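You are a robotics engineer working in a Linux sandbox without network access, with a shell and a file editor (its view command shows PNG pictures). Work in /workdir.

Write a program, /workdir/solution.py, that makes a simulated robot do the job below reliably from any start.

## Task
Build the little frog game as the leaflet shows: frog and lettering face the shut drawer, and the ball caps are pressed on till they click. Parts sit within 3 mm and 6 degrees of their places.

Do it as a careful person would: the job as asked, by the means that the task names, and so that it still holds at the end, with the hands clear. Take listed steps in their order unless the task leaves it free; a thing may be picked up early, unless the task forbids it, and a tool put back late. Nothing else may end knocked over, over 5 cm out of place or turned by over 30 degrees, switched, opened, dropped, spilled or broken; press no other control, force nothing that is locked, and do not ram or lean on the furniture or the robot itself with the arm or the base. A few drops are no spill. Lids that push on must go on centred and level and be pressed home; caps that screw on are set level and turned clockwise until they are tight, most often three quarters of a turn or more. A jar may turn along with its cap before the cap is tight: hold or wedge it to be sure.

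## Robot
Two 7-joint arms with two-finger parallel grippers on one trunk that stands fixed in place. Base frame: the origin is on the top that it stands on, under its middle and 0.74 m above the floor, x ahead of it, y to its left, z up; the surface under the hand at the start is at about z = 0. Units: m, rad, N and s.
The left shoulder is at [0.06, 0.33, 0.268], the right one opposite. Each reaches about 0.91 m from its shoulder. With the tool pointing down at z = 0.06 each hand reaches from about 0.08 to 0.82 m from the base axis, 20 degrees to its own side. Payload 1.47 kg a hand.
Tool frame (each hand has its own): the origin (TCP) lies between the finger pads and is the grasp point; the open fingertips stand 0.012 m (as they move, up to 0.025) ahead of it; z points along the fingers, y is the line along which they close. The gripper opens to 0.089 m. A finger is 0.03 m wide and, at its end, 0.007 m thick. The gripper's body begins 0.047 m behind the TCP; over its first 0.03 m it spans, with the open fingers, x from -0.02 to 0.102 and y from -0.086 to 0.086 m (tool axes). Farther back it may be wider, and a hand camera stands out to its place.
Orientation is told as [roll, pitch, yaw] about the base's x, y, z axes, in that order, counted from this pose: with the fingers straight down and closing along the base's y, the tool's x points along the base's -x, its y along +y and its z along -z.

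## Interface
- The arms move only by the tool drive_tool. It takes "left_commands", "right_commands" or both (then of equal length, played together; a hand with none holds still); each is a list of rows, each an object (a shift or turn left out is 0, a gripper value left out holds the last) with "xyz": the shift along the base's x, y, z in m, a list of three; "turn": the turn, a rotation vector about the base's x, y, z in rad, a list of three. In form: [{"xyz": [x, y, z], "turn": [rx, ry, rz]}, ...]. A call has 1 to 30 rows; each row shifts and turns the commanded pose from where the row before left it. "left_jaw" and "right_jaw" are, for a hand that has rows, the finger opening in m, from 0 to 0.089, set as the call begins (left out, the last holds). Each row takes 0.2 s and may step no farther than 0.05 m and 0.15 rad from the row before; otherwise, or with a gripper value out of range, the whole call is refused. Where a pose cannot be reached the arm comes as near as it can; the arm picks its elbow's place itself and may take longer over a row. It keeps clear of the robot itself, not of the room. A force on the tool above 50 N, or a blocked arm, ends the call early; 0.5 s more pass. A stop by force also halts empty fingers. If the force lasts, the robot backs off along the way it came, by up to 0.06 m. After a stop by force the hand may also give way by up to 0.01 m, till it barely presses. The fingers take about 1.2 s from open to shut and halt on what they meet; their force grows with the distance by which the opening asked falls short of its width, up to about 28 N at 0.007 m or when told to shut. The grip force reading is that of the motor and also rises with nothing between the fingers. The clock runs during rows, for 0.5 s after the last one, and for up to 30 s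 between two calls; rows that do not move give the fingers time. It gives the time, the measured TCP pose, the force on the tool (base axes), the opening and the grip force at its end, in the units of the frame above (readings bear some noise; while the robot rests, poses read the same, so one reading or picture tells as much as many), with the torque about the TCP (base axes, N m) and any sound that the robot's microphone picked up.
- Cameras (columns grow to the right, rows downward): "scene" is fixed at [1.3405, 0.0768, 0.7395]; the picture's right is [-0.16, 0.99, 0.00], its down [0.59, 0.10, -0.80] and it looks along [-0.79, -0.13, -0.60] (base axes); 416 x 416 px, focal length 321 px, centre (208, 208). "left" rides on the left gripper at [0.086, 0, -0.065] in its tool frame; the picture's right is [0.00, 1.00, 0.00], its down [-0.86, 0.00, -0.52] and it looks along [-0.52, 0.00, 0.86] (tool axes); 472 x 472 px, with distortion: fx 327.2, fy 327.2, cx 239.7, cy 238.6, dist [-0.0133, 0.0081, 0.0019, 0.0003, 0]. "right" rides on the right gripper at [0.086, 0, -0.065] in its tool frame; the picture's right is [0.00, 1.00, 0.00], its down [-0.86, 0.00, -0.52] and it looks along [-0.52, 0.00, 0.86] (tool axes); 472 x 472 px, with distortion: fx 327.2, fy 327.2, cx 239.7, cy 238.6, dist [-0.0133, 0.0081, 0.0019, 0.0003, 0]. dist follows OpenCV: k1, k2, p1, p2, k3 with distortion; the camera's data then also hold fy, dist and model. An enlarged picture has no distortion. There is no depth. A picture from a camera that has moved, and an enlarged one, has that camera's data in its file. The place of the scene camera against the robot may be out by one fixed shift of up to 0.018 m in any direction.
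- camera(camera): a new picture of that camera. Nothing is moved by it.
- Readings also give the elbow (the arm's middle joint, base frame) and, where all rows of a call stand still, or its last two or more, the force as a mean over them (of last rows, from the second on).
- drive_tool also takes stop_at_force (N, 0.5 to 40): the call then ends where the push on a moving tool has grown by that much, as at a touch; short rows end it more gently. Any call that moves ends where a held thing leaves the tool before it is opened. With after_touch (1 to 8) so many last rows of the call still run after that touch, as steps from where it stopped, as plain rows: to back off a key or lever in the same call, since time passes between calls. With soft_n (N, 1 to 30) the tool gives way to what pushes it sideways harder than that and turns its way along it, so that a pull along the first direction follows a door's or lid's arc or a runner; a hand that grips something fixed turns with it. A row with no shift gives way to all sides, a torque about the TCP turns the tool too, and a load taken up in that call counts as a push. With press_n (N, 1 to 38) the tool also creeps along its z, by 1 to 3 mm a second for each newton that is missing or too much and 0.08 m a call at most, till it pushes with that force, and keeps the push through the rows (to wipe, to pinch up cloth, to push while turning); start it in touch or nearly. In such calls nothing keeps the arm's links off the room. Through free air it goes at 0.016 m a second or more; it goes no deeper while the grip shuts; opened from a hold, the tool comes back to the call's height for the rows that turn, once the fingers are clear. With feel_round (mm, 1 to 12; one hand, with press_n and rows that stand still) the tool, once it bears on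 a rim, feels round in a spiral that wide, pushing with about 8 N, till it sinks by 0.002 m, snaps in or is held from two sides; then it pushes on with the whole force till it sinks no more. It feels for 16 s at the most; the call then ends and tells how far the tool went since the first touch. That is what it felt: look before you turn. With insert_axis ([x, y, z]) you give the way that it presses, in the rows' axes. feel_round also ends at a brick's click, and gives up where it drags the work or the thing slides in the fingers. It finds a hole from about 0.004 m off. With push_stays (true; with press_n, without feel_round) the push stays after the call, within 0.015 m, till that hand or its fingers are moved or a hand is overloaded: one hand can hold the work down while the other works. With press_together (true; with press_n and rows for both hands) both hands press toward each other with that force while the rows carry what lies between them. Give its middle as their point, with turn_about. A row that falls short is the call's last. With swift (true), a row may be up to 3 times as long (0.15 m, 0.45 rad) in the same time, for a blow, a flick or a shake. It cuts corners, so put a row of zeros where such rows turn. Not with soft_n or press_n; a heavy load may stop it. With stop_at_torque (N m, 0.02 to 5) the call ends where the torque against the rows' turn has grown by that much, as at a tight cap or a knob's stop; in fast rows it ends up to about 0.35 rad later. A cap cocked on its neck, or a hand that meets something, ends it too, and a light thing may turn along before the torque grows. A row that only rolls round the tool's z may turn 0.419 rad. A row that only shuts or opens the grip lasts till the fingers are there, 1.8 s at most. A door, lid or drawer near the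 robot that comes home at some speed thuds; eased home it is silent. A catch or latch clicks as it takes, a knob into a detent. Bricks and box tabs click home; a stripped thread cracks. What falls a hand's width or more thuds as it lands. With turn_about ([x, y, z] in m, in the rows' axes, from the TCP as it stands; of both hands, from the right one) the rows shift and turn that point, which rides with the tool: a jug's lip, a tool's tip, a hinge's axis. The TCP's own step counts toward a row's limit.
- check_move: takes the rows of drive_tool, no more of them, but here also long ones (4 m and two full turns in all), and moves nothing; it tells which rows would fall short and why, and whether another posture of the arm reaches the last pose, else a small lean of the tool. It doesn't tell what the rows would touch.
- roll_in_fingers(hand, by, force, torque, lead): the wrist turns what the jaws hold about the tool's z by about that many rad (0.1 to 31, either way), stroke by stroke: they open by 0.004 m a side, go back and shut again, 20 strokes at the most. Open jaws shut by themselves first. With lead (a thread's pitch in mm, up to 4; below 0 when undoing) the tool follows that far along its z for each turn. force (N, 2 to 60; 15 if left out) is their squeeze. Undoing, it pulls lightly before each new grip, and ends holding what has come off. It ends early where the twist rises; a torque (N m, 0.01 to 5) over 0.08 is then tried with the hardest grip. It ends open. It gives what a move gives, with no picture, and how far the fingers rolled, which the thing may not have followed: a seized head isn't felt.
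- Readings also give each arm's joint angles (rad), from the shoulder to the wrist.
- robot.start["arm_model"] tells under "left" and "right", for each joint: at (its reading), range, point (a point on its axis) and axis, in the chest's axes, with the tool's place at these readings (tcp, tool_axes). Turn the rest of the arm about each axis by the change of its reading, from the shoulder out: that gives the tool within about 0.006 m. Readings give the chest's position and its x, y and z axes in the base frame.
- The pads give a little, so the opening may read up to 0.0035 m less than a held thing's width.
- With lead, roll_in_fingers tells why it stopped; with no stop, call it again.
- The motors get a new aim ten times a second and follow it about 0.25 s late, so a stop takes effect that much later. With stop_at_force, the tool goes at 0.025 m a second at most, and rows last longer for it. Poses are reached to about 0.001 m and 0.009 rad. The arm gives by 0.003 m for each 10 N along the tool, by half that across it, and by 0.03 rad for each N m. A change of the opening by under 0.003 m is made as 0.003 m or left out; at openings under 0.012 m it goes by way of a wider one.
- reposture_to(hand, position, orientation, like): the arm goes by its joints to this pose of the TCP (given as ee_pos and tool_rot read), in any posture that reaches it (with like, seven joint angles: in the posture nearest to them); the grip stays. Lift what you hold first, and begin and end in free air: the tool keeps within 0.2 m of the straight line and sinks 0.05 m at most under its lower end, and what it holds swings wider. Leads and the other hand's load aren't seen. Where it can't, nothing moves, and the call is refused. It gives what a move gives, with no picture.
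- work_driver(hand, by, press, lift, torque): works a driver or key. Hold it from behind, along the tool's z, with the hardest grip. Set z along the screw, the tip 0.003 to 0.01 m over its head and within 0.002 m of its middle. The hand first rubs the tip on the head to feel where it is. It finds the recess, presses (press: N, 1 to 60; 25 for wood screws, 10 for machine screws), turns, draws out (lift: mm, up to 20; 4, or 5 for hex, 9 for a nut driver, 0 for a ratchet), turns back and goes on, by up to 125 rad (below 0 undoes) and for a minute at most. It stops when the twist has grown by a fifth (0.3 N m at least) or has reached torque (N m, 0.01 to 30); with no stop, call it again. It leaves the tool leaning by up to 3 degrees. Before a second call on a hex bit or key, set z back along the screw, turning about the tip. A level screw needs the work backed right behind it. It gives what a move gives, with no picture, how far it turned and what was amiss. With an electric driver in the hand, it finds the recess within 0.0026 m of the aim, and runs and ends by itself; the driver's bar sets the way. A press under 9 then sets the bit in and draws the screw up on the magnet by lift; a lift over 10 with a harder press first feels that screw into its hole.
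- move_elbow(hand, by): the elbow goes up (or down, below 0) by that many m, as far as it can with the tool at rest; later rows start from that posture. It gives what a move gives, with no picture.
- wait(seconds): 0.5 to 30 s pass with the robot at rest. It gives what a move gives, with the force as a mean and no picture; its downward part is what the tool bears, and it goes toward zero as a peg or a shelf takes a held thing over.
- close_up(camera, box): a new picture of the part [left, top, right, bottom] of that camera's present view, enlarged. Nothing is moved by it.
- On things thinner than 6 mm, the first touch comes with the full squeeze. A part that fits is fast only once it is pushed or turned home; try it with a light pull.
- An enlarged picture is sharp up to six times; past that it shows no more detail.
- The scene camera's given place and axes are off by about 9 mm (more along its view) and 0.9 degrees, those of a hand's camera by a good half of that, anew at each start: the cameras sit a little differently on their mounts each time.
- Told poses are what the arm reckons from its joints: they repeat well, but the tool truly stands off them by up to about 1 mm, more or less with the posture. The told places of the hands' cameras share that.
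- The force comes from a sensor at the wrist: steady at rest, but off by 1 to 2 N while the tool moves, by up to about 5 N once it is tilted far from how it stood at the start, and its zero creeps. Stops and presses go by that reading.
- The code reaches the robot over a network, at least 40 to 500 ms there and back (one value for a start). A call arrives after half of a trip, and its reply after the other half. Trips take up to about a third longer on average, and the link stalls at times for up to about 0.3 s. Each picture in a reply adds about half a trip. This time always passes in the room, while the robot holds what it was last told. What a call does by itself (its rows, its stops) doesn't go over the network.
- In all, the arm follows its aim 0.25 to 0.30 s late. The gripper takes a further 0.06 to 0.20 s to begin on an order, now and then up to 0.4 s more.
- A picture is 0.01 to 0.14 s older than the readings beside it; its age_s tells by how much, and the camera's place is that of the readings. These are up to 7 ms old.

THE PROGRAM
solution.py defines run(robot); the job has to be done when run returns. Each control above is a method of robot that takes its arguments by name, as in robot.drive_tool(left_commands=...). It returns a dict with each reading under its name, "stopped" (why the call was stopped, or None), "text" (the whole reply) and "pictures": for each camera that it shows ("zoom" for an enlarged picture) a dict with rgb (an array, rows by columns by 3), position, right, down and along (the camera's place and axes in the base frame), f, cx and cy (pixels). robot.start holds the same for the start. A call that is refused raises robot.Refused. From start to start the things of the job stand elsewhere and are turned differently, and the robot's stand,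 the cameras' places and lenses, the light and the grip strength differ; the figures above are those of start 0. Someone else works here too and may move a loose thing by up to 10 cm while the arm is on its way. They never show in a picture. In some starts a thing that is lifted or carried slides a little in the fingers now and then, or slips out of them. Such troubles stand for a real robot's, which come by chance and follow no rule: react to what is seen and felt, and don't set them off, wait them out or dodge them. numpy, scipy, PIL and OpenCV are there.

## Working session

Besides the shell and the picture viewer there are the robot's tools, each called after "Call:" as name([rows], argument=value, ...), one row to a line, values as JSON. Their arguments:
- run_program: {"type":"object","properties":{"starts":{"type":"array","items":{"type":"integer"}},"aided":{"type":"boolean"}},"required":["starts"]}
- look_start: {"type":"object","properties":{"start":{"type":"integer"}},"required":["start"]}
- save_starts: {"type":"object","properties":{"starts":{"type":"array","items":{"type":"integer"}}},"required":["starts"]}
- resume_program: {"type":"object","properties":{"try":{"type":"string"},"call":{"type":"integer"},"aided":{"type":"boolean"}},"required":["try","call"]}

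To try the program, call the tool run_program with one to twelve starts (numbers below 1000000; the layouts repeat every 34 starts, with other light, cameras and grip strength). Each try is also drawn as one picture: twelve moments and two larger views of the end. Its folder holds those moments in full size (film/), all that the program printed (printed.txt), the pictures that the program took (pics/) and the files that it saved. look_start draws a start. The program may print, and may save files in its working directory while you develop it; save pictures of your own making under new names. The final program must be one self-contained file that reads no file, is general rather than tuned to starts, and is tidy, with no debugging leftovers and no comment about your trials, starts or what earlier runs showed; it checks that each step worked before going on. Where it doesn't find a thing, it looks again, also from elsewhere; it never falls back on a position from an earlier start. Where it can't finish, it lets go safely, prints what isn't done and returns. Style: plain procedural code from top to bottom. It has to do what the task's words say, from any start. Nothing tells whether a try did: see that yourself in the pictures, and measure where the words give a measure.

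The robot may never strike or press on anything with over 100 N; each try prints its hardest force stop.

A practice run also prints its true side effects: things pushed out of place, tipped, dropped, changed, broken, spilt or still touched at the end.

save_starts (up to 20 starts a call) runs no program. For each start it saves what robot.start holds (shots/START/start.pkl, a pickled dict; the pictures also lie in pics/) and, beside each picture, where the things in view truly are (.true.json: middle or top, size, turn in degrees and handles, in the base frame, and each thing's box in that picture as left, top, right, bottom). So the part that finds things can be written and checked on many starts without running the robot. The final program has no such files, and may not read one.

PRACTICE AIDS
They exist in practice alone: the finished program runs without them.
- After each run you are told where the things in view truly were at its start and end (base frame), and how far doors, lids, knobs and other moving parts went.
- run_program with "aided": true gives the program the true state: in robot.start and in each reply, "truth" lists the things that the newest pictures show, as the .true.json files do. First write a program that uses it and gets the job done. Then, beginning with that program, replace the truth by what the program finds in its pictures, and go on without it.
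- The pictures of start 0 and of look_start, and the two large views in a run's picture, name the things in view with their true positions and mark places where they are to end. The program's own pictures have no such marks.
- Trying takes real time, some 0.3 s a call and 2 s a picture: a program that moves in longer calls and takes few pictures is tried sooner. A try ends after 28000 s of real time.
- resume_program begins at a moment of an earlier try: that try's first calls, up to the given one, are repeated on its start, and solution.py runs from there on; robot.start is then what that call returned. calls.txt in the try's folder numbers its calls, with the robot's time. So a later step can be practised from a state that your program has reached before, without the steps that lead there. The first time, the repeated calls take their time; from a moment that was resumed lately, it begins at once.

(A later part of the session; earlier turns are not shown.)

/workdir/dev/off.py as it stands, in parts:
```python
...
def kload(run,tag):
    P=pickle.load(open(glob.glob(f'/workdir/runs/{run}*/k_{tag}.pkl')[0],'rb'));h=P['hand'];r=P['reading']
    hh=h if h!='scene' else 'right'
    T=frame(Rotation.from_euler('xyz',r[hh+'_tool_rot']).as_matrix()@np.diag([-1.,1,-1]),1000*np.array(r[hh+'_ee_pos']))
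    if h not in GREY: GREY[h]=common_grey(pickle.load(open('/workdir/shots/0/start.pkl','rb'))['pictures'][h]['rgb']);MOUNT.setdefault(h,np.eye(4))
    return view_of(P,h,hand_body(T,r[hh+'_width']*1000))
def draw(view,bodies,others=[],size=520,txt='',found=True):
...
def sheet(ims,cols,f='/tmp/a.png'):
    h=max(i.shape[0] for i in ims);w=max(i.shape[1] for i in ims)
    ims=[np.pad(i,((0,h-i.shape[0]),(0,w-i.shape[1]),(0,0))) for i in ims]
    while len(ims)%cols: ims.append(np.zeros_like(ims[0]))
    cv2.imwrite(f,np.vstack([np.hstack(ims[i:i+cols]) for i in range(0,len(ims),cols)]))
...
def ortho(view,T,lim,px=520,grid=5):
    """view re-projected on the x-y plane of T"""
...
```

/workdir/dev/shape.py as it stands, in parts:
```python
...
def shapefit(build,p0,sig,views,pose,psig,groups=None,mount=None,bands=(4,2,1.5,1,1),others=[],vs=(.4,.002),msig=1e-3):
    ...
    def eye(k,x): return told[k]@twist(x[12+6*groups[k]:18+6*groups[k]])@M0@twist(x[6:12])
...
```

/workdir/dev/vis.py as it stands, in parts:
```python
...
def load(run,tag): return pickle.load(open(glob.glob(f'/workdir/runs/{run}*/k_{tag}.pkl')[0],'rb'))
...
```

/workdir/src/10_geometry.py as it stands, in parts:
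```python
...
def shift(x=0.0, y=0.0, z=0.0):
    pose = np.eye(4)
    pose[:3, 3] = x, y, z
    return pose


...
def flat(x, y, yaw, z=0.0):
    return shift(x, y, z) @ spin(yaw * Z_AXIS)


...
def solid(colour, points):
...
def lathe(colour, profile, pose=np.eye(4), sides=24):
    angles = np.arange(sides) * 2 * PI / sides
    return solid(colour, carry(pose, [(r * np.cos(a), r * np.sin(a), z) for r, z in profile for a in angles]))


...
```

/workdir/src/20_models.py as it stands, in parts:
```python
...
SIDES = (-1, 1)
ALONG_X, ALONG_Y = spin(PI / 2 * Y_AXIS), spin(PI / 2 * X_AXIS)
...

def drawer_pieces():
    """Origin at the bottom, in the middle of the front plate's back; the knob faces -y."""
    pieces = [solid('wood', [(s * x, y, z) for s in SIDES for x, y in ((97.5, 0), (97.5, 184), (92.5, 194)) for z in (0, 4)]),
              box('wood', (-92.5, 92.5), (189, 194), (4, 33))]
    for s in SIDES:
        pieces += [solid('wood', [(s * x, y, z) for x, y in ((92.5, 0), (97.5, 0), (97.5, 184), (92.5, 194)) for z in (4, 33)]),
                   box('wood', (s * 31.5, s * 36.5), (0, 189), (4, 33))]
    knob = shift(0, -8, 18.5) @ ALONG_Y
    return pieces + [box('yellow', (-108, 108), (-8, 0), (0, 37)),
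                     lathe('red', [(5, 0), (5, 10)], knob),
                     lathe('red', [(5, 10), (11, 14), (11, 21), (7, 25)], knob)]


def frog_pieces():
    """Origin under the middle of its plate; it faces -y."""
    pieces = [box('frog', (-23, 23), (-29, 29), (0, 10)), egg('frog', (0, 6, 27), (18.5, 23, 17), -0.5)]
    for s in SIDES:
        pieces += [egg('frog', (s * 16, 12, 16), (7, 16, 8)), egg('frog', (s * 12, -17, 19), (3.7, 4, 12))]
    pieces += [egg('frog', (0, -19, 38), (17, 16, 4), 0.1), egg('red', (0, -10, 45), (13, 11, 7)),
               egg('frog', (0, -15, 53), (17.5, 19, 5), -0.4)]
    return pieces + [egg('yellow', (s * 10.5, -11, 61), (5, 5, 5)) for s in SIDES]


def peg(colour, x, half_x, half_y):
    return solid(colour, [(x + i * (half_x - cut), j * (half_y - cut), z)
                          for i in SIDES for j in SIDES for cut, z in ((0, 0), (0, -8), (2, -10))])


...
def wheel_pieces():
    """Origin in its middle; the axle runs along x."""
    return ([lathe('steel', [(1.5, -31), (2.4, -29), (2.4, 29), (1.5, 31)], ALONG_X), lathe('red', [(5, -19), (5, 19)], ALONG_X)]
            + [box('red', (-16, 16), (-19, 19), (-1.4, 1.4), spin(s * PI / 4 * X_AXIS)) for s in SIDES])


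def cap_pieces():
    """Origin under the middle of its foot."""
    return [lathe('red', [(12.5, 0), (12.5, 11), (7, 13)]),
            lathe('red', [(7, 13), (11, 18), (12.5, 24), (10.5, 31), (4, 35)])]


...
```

View /tmp/a.png

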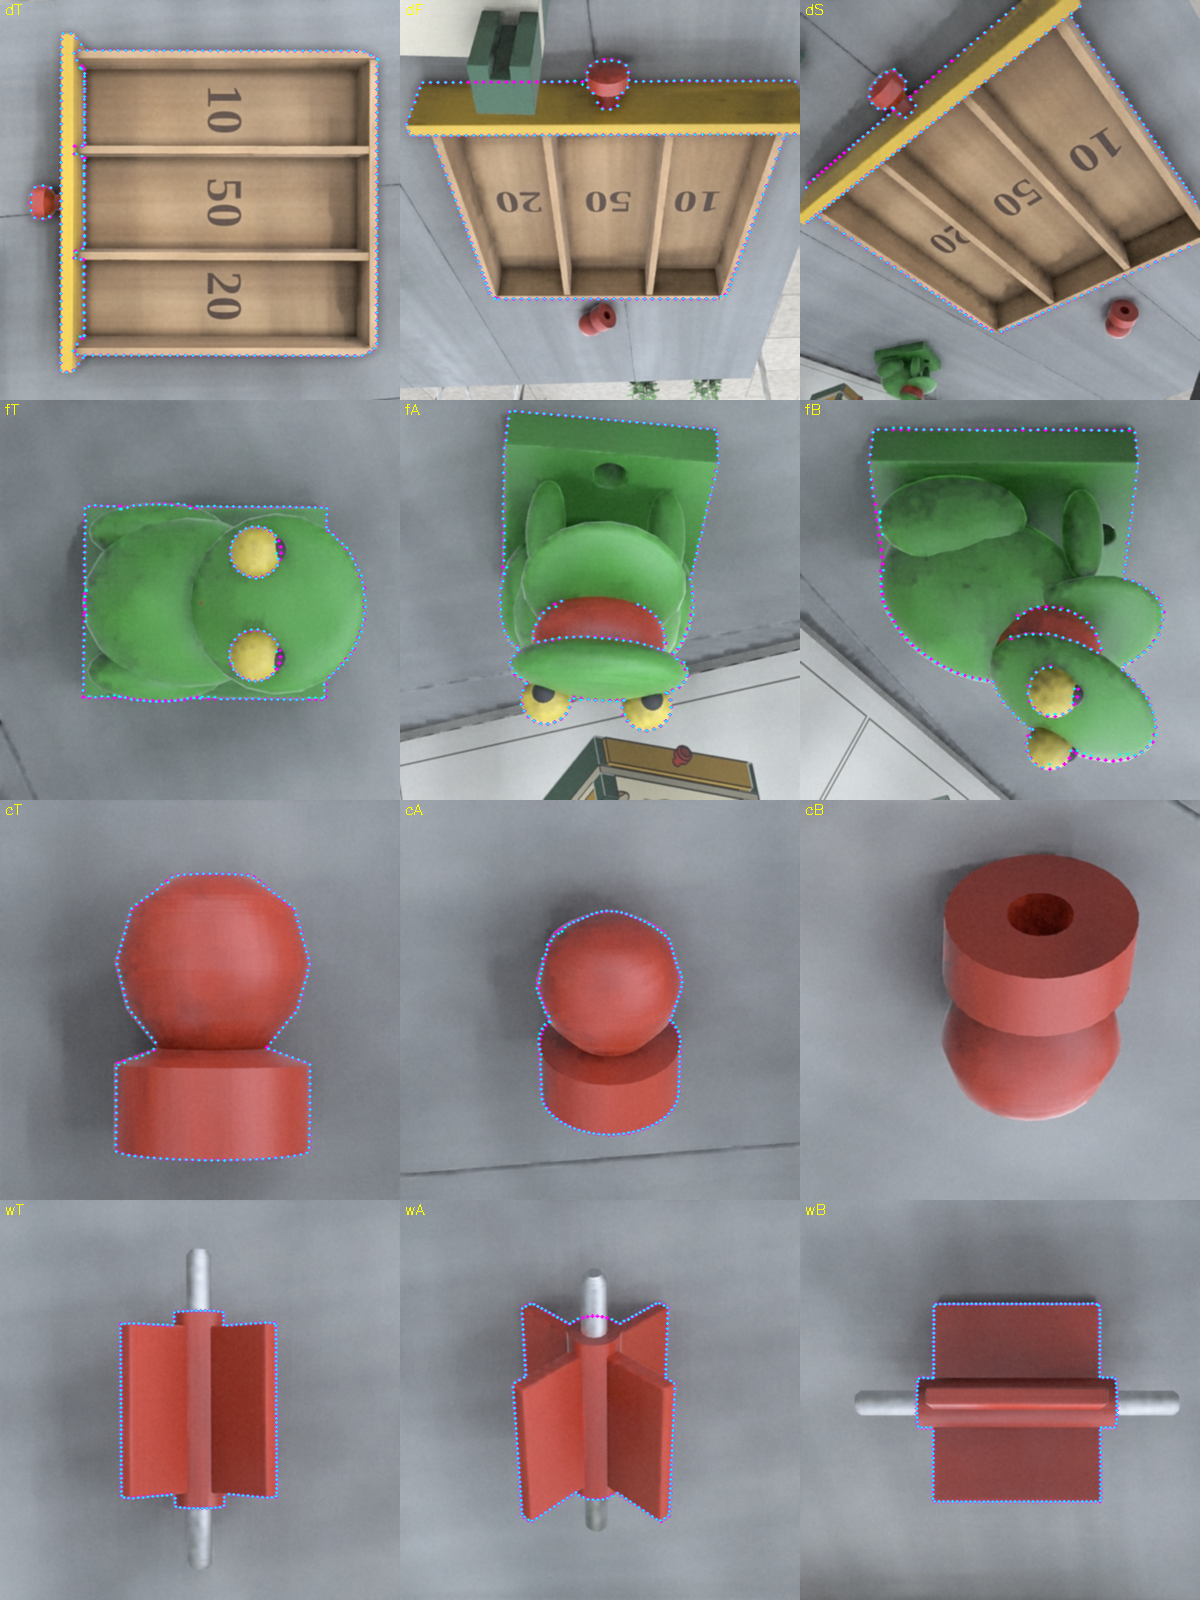

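```bash
cd /workdir; python3 - <<'E'
import re
s=open('src/20_models.py').read()
a=s.index('def drawer_pieces');b=s.index('def peg(')
s=s[:a]+'''def drawer_pieces():
    """Origin at the bottom, in the middle of the front plate's back; the knob faces -y."""
    flank = [(98, 0), (98, 185), (93, 195)]
    pieces = [solid('wood', [(s * x, y, z) for s in SIDES for x, y in flank for z in (0, 4)]),
              box('wood', (-93, 93), (190, 195), (4, 32))]
    for s in SIDES:
        pieces += [solid('wood', [(s * x, y, z) for x, y in flank + [(93, 0)] for z in (4, 32)]),
                   box('wood', (s * 31.5, s * 36.5), (0, 190), (4, 32))]
    knob = shift(0, -8, 19) @ ALONG_Y
    return pieces + [box('yellow', (-108, 108), (-7.8, 0), (0.5, 37)), lathe('red', [(5.5, 0), (5.5, 9)], knob),
                     lathe('red', [(5.5, 9), (11, 13), (11, 20.5), (6.5, 23.5)], knob)]


def frog_pieces():
    """Origin under the middle of its plate; it faces -y."""
    pieces = [box('frog', (-23, 23), (-29, 29), (0, 10)), egg('frog', (0, 5, 29.5), (18, 24.5, 17), -0.58)]
    for s in SIDES:
        pieces += [egg('frog', (s * 16.3, 10.7, 21), (6.3, 16.4, 9.7), -0.1), egg('frog', (s * 12, -17, 21), (3.7, 3.7, 12))]
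    pieces += [egg('frog', (0, -18.4, 38), (16.4, 16.7, 5.4), 0.16), egg('red', (0, -9.4, 45), (13.9, 11.5, 7.4)),
               egg('frog', (0, -14.1, 56), (17.8, 18.8, 6), -0.49)]
    return pieces + [egg('yellow', (s * 10, -10, 61), (5, 5, 5)) for s in SIDES]


'''+s[b:]
s=s.replace("(10.5, 31), (4, 35)","(10.5, 31), (5.2, 35)").replace("(-1.4, 1.4)","(-1.3, 1.3)").replace("[(5, -19), (5, 19)]","[(4.9, -19), (4.9, 19)]")
open('src/20_models.py','w').write(s)
E
cat > /tmp/t.py <<'E'
exec(open('/workdir/dev/shape.py').read())
st=pickle.load(open('shots/0/start.pkl','rb'));m=st['arm_model']['right']
for k,v in m.items(): print(k,np.array(v).round(3).tolist())
print([k for k in st])
ims=[]
def go(build,p0,sig,tags,T,psig,bands=(8,5,3,2,1.5,1,.8),run='009',others=[],msig=1e-3):
    V=[kload(run,t) for t in tags]
    b,M=shapefit(build,p0,sig,V,T,psig,bands=bands,vs=(.7,.003),others=others,msig=msig)
    for v in V: v['told']=v['told']
    ims.extend(draw(v,[b],size=400,txt=t) for v,t in zip(V,tags));return b,V,M
kload('009','pA')
def post(P):
    return [box('black', (-P.a, P.a), (-P.b, P.b), (0, P.f))]+[solid('black', [(x, s * y, z) for x in (-P.a, P.a) for y, z in ((P.n, P.f), (P.b, P.f), (P.b, P.h), (P.m, P.h), (P.n, P.g))]) for s in SIDES]
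b,V,M=go(post,dict(a=6,b=9,f=27,n=3,h=40,m=6,g=33),{'*':1,'b':.05},['pA','pB','pT'],flat(368,163,135*DEG,15),[1,1,1,.003,.003,.01],msig=1)
MOUNT['left']=M
T=flat(368,163,135*DEG,15);v=kload('009','sAw');ims.append(ortho(v,T,(-50,250,-60,60),grid=20,px=800))
T=flat(173,110,135*DEG,20);ims.append(ortho(v,T,(-150,150,-110,110),grid=20,px=800))
ims=[np.hstack(ims[:3])[:,:800],*ims[3:]]
ims.append(ortho(kload('009','sAw'),np.eye(4)@YZ,(-250,250,-20,400),grid=50,px=800))
sheet(ims,2)
E
python3 /tmp/t.py
```

```text
at [1.155, -0.371, -0.661, 2.155, -0.233, 1.293, -2.548]
range [[-3.054, 3.054], [-2.025, 2.059], [-3.054, 3.054], [-0.052, 3.159], [-3.054, 3.054], [-1.658, 3.107], [-3.054, 3.054]]
point [[0.06, -0.33, 0.0], [0.06, -0.33, 0.0], [0.017, -0.427, 0.273], [0.062, -0.405, 0.288], [0.362, -0.224, 0.266], [0.362, -0.224, 0.266], [0.425, -0.181, 0.169]]
axis [[0.0, 0.0, 1.0], [-0.915, 0.404, 0.0], [-0.146, -0.331, 0.932], [-0.491, 0.842, 0.222], [0.797, 0.538, -0.276], [-0.559, 0.829, 0.001], [-0.001, -0.0, -1.0]]Traceback (most recent call last):
  File "/tmp/t.py", line 3, in <module>
    for k,v in m.items(): print(k,np.array(v).round(3).tolist())
                                  ~~~~~~~~~~~~~~~~~^^^
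numpy._core._exceptions._UFuncOutputCastingError: Cannot cast ufunc 'multiply' output from dtype('float64') to dtype('bool') with casting rule 'same_kind'
```

View /tmp/a.png

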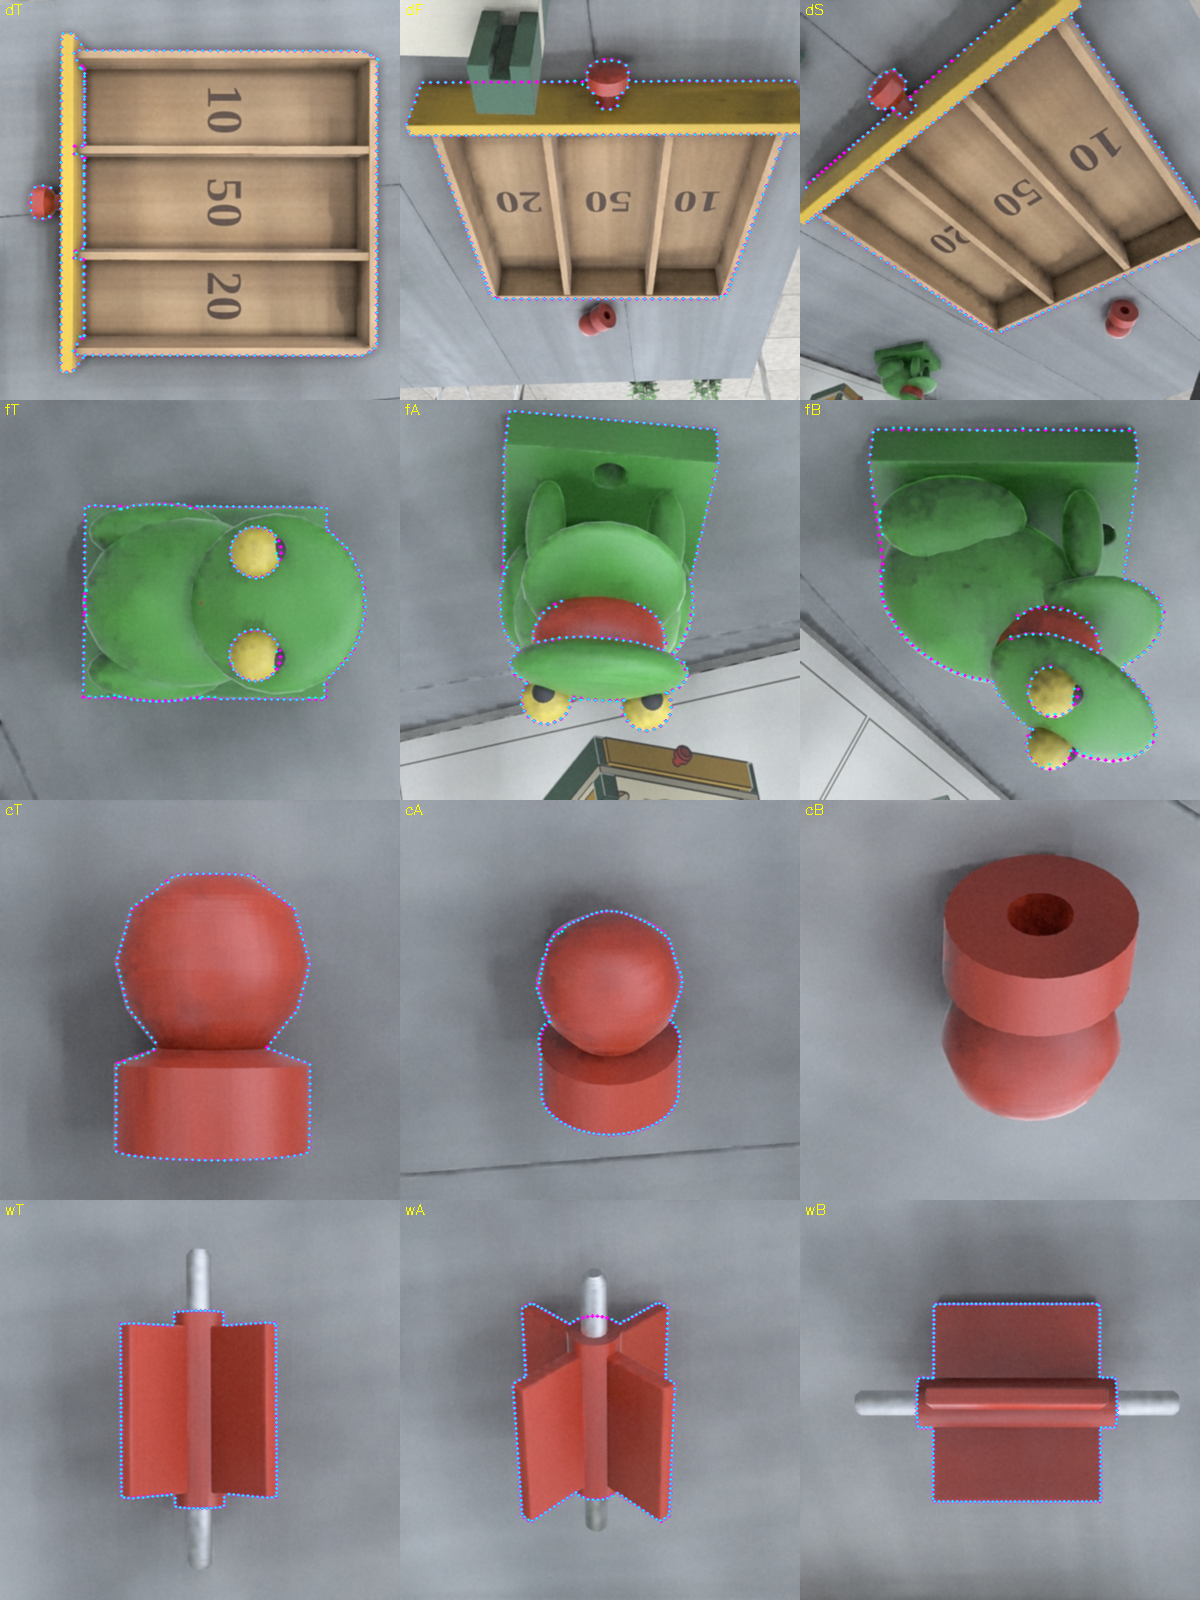

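```bash
cd /workdir; ls; ls src dev runs; cat src/10_geometry.py src/20_models.py
```

```text
dev
pics
runs
shots
solution.py
src
start0
dev:
deckfit.py
lay.py
mont.py
off.py
og.py
shape.py
survey_lib.py
t.py
vis.py

runs:
003_start1
004_start0
005_start0
006_start0
007_start0
008_start0
009_start0
010_start0
011_start0
012_start0
013_start15
014_start15
015_start15
016_start15
017_start15

src:
10_geometry.py
20_models.py
30_vision.py
"""Builds the little frog game in the order of its leaflet.

Every part is known by a model made of convex pieces. It is found by matching
that model to the colours and edges in the pictures, taken with a grasp that
fits both where it lies and where it goes, measured again in the hand, put in
by feel and then checked in its place. The right arm does the work.

Lengths are in mm, angles in rad, and poses are 4 x 4 matrices.
"""
import itertools

import cv2
import numpy as np
from numpy.linalg import inv, norm
from scipy import ndimage, optimize, spatial
from scipy.spatial.transform import Rotation

PI = np.pi
DEG = PI / 180
X_AXIS, Y_AXIS, Z_AXIS = np.eye(3)


# ---------------------------------------------------------------- geometry

def shift(x=0.0, y=0.0, z=0.0):
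    pose = np.eye(4)
    pose[:3, 3] = x, y, z
    return pose


def spin(vector):
    pose = np.eye(4)
    pose[:3, :3] = cv2.Rodrigues(np.asarray(vector, float))[0]
    return pose


def frame(axes, place):
    pose = shift(*place)
    pose[:3, :3] = Rotation.from_matrix(axes).as_matrix()
    return pose


def twist(six):
    return shift(*six[:3]) @ spin(six[3:])


def flat(x, y, yaw, z=0.0):
    return shift(x, y, z) @ spin(yaw * Z_AXIS)


def carry(pose, points):
    return np.asarray(points, float) @ pose[:3, :3].T + pose[:3, 3]


def turn_between(first, second):
    """The rotation vector, in base axes, that turns one pose into the other."""
    return Rotation.from_matrix(second[:3, :3] @ first[:3, :3].T).as_rotvec()


def yaw_of(pose):
    return np.arctan2(pose[1, 0], pose[0, 0])


def unit(vectors):
    return vectors / (norm(vectors, axis=-1, keepdims=True) + 1e-12)


def ramp(values, low, high):
    return np.clip((values - low) / (high - low), 0, 1)


def solid(colour, points):
    points = np.asarray(points, float)
    hull = spatial.ConvexHull(points)
    middle = points.mean(0)
    return dict(colour=colour, corners=points, faces=hull.simplices, middle=middle,
                planes=np.unique(hull.equations.round(6), axis=0),
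                radius=norm(points - middle, axis=1).max())


def box(colour, xs, ys, zs, pose=np.eye(4)):
    return solid(colour, carry(pose, list(itertools.product(xs, ys, zs))))


def slab(colour, outline, half):
    """An outline in x and z, as thick along y as twice half."""
    return solid(colour, [(x, y, z) for x, z in outline for y in (-half, half)])


def lathe(colour, profile, pose=np.eye(4), sides=24):
    angles = np.arange(sides) * 2 * PI / sides
    return solid(colour, carry(pose, [(r * np.cos(a), r * np.sin(a), z) for r, z in profile for a in angles]))


def egg(colour, middle, radii, tilt=0.0):
    profile = [(np.sin(a), np.cos(a)) for a in np.linspace(0.15, PI - 0.15, 9)]
    return lathe(colour, profile, shift(*middle) @ spin(tilt * X_AXIS) @ np.diag([*radii, 1]), 18)


def skin(pieces, spacing=4.0):
    """Points all over the surface of the pieces."""
    points = [piece['corners'] for piece in pieces]
    for piece in pieces:
        for a, b, c in piece['corners'][piece['faces']]:
            count = int(max(norm(b - a), norm(c - a), norm(c - b)) / spacing) + 1
            i, j = np.triu_indices(count + 1)
            points.append(a + np.outer(i, b - a) / count + np.outer(j - i, c - a) / count)
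    points = np.vstack(points)
    return points[np.unique(np.round(points / spacing * 1.3), axis=0, return_index=True)[1]]


# ---------------------------------------------------------------- the parts

FLOOR, DECK = 9.0, 58.0
SHORT_TOP, TALL_TOP, PIN_TOP = 93.0, 168.0, 177.0
SIDES = (-1, 1)
ALONG_X, ALONG_Y = spin(PI / 2 * Y_AXIS), spin(PI / 2 * X_AXIS)


def case_pieces():
    """Origin on the table under the middle; the opening faces -y."""
    pieces = [box('green', (-120, 120), (-110, 110), (3, FLOOR)),
              box('green', (-120, 120), (100, 110), (FLOOR, DECK - 12))]
    pieces += [box('green', (s * 100, s * 120), (-110, 110), (FLOOR, DECK - 12)) for s in SIDES]
    pieces += [box('cream', (-120, 120), (-110, 110), (DECK - 12, DECK))]
    pieces += [lathe('hole', [(16, DECK), (16, DECK + 0.02)], shift(x, y)) for x in (-68, 0, 68) for y in (-64, 2, 64)]
    sockets = [(x + s * 23.5, 2, 4.2, 4.6) for x in (-68, 68) for s in SIDES] + [(s * 26, -64, 4.6, 6.6) for s in SIDES]
    pieces += [box('hole', (x - w, x + w), (y - d, y + d), (DECK, DECK + 0.02)) for x, y, w, d in sockets]
    for s in SIDES:
        pieces += [box('green', (s * 98, s * 120), (-110, -88), (DECK, SHORT_TOP)),
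                   box('green', (s * 98, s * 120), (88, 110), (DECK, TALL_TOP)),
                   lathe('steel', [(3.7, TALL_TOP), (3.7, PIN_TOP - 2), (2.6, PIN_TOP)], shift(s * 110, 100)),
                   lathe('steel', [(3, DECK), (3, DECK + 7), (1.8, DECK + 9)], shift(0, 2 + s * 22))]
    return pieces


def drawer_pieces():
    """Origin at the bottom, in the middle of the front plate's back; the knob faces -y."""
    flank = [(98, 0), (98, 185), (93, 195)]
    pieces = [solid('wood', [(s * x, y, z) for s in SIDES for x, y in flank for z in (0, 4)]),
              box('wood', (-93, 93), (190, 195), (4, 32))]
    for s in SIDES:
        pieces += [solid('wood', [(s * x, y, z) for x, y in flank + [(93, 0)] for z in (4, 32)]),
                   box('wood', (s * 31.5, s * 36.5), (0, 190), (4, 32))]
    knob = shift(0, -8, 19) @ ALONG_Y
    return pieces + [box('yellow', (-108, 108), (-7.8, 0), (0.5, 37)), lathe('red', [(5.5, 0), (5.5, 9)], knob),
                     lathe('red', [(5.5, 9), (11, 13), (11, 20.5), (6.5, 23.5)], knob)]


def frog_pieces():
    """Origin under the middle of its plate; it faces -y."""
    pieces = [box('frog', (-23, 23), (-29, 29), (0, 10)), egg('frog', (0, 5, 29.5), (18, 24.5, 17), -0.58)]
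    for s in SIDES:
        pieces += [egg('frog', (s * 16.3, 10.7, 21), (6.3, 16.4, 9.7), -0.1), egg('frog', (s * 12, -17, 21), (3.7, 3.7, 12))]
    pieces += [egg('frog', (0, -18.4, 38), (16.4, 16.7, 5.4), 0.16), egg('red', (0, -9.4, 45), (13.9, 11.5, 7.4)),
               egg('frog', (0, -14.1, 56), (17.8, 18.8, 6), -0.49)]
    return pieces + [egg('yellow', (s * 10, -10, 61), (5, 5, 5)) for s in SIDES]


def peg(colour, x, half_x, half_y):
    return solid(colour, [(x + i * (half_x - cut), j * (half_y - cut), z)
                          for i in SIDES for j in SIDES for cut, z in ((0, 0), (0, -8), (2, -10))])


def bridge_pieces():
    """Origin between its shoulders."""
    ring = [[(r * np.cos(a), 17 + r * np.sin(a)) for r in (19, 29)] for a in np.linspace(0, PI, 9)]
    return ([peg('blue', s * 23.5, 3.6, 4) for s in SIDES]
            + [box('blue', (s * 19, s * 29), (-6, 6), (0, 17)) for s in SIDES]
            + [slab('blue', first + second, 6) for first, second in zip(ring, ring[1:])])


def post_pieces():
    """Origin at its shoulder; the notch runs along x."""
    prongs = [solid('black', [(x, s * y, z) for x in (-6, 6) for y, z in ((3, 27), (9, 27), (9, 40), (6, 40), (3, 33))])
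              for s in SIDES]
    return [peg('black', 0, 4, 6), box('black', (-6, 6), (-9, 9), (0, 27))] + prongs


def wheel_pieces():
    """Origin in its middle; the axle runs along x."""
    return ([lathe('steel', [(1.5, -31), (2.4, -29), (2.4, 29), (1.5, 31)], ALONG_X), lathe('red', [(4.9, -19), (4.9, 19)], ALONG_X)]
            + [box('red', (-16, 16), (-19, 19), (-1.3, 1.3), spin(s * PI / 4 * X_AXIS)) for s in SIDES])


def cap_pieces():
    """Origin under the middle of its foot."""
    return [lathe('red', [(12.5, 0), (12.5, 11), (7, 13)]),
            lathe('red', [(7, 13), (11, 18), (12.5, 24), (10.5, 31), (5.2, 35)])]


def back_pieces():
    """Origin in the middle of the bottom edge; the lettering faces -y."""
    arc = [(x, 132 - 147.3 + np.sqrt(147.3 ** 2 - x * x)) for x in np.linspace(-103, 103, 17)]
    return [slab('yellow', [(-103, 0), (103, 0)] + arc, 3), box('red', (-55, 55), (-3.2, -3), (72, 112))]


def side_pieces():
    """Origin in the middle of the bottom edge; the tall end is at +x."""
    return [slab('yellow', [(-93, 0), (93, 0), (93, 98), (60, 94), (-93, 26)], 3)]


def hand_boxes(width):
    """Low and high corners of boxes that cover the gripper, in the tool's frame; the pads come first."""
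    half, tip = width / 2, finger_tip(width)
    fingers = [(16, 7, 38.5, 0), (9, 14, 40, 8.5), (14, 17, 50, 39), (8, 28, 60, 45), (8, 48, 90, 58)]
    boxes = [((-x, x), (s * half, s * (half + y)), (tip - far, tip - near)) for x, y, far, near in fingers for s in SIDES]
    boxes += [((-24, 24), (-52, 52), (-100, -46)), ((-37, 37), (-52, 52), (-160, -100)), ((-46, 46), (-46, 46), (-230, -160)),
              ((-58, -24), (-16, 16), (-122, -78)), ((24, 112), (-16, 16), (-104, -78)), ((72, 112), (-16, 16), (-78, -62))]
    return np.sort(np.array(boxes, float), axis=2).transpose(2, 0, 1)


def finger_tip(width):
    """How far the finger tips stand ahead of the tool's origin at this opening."""
    return np.sqrt(55 ** 2 - (width / 2 - 9) ** 2) - 30


def hand_body(pose, width):
    low, high = hand_boxes(width)
    return dict(pose=pose, pieces=[box('hand', *zip(a, b)) for a, b in zip(low[:10], high[:10])]
                + [box('hand', (-24, 24), (-52, 52), (-160, -46))])


PIECES = {'case': case_pieces(), 'drawer': drawer_pieces(), 'frog': frog_pieces(), 'bridge': bridge_pieces(),
          'post': post_pieces(), 'wheel': wheel_pieces(), 'cap': cap_pieces(), 'back': back_pieces(), 'side': side_pieces()}


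def body_of(kind, pose):
    return dict(kind=kind, pose=pose, pieces=PIECES[kind])


def corners_of(body):
    return carry(body['pose'], np.vstack([piece['corners'] for piece in body['pieces']]))


def extent(body):
    """The middle of a body and the radius of a ball round it."""
    corners = corners_of(body)
    middle = (corners.min(0) + corners.max(0)) / 2
    return middle, norm(corners - middle, axis=1).max()
```

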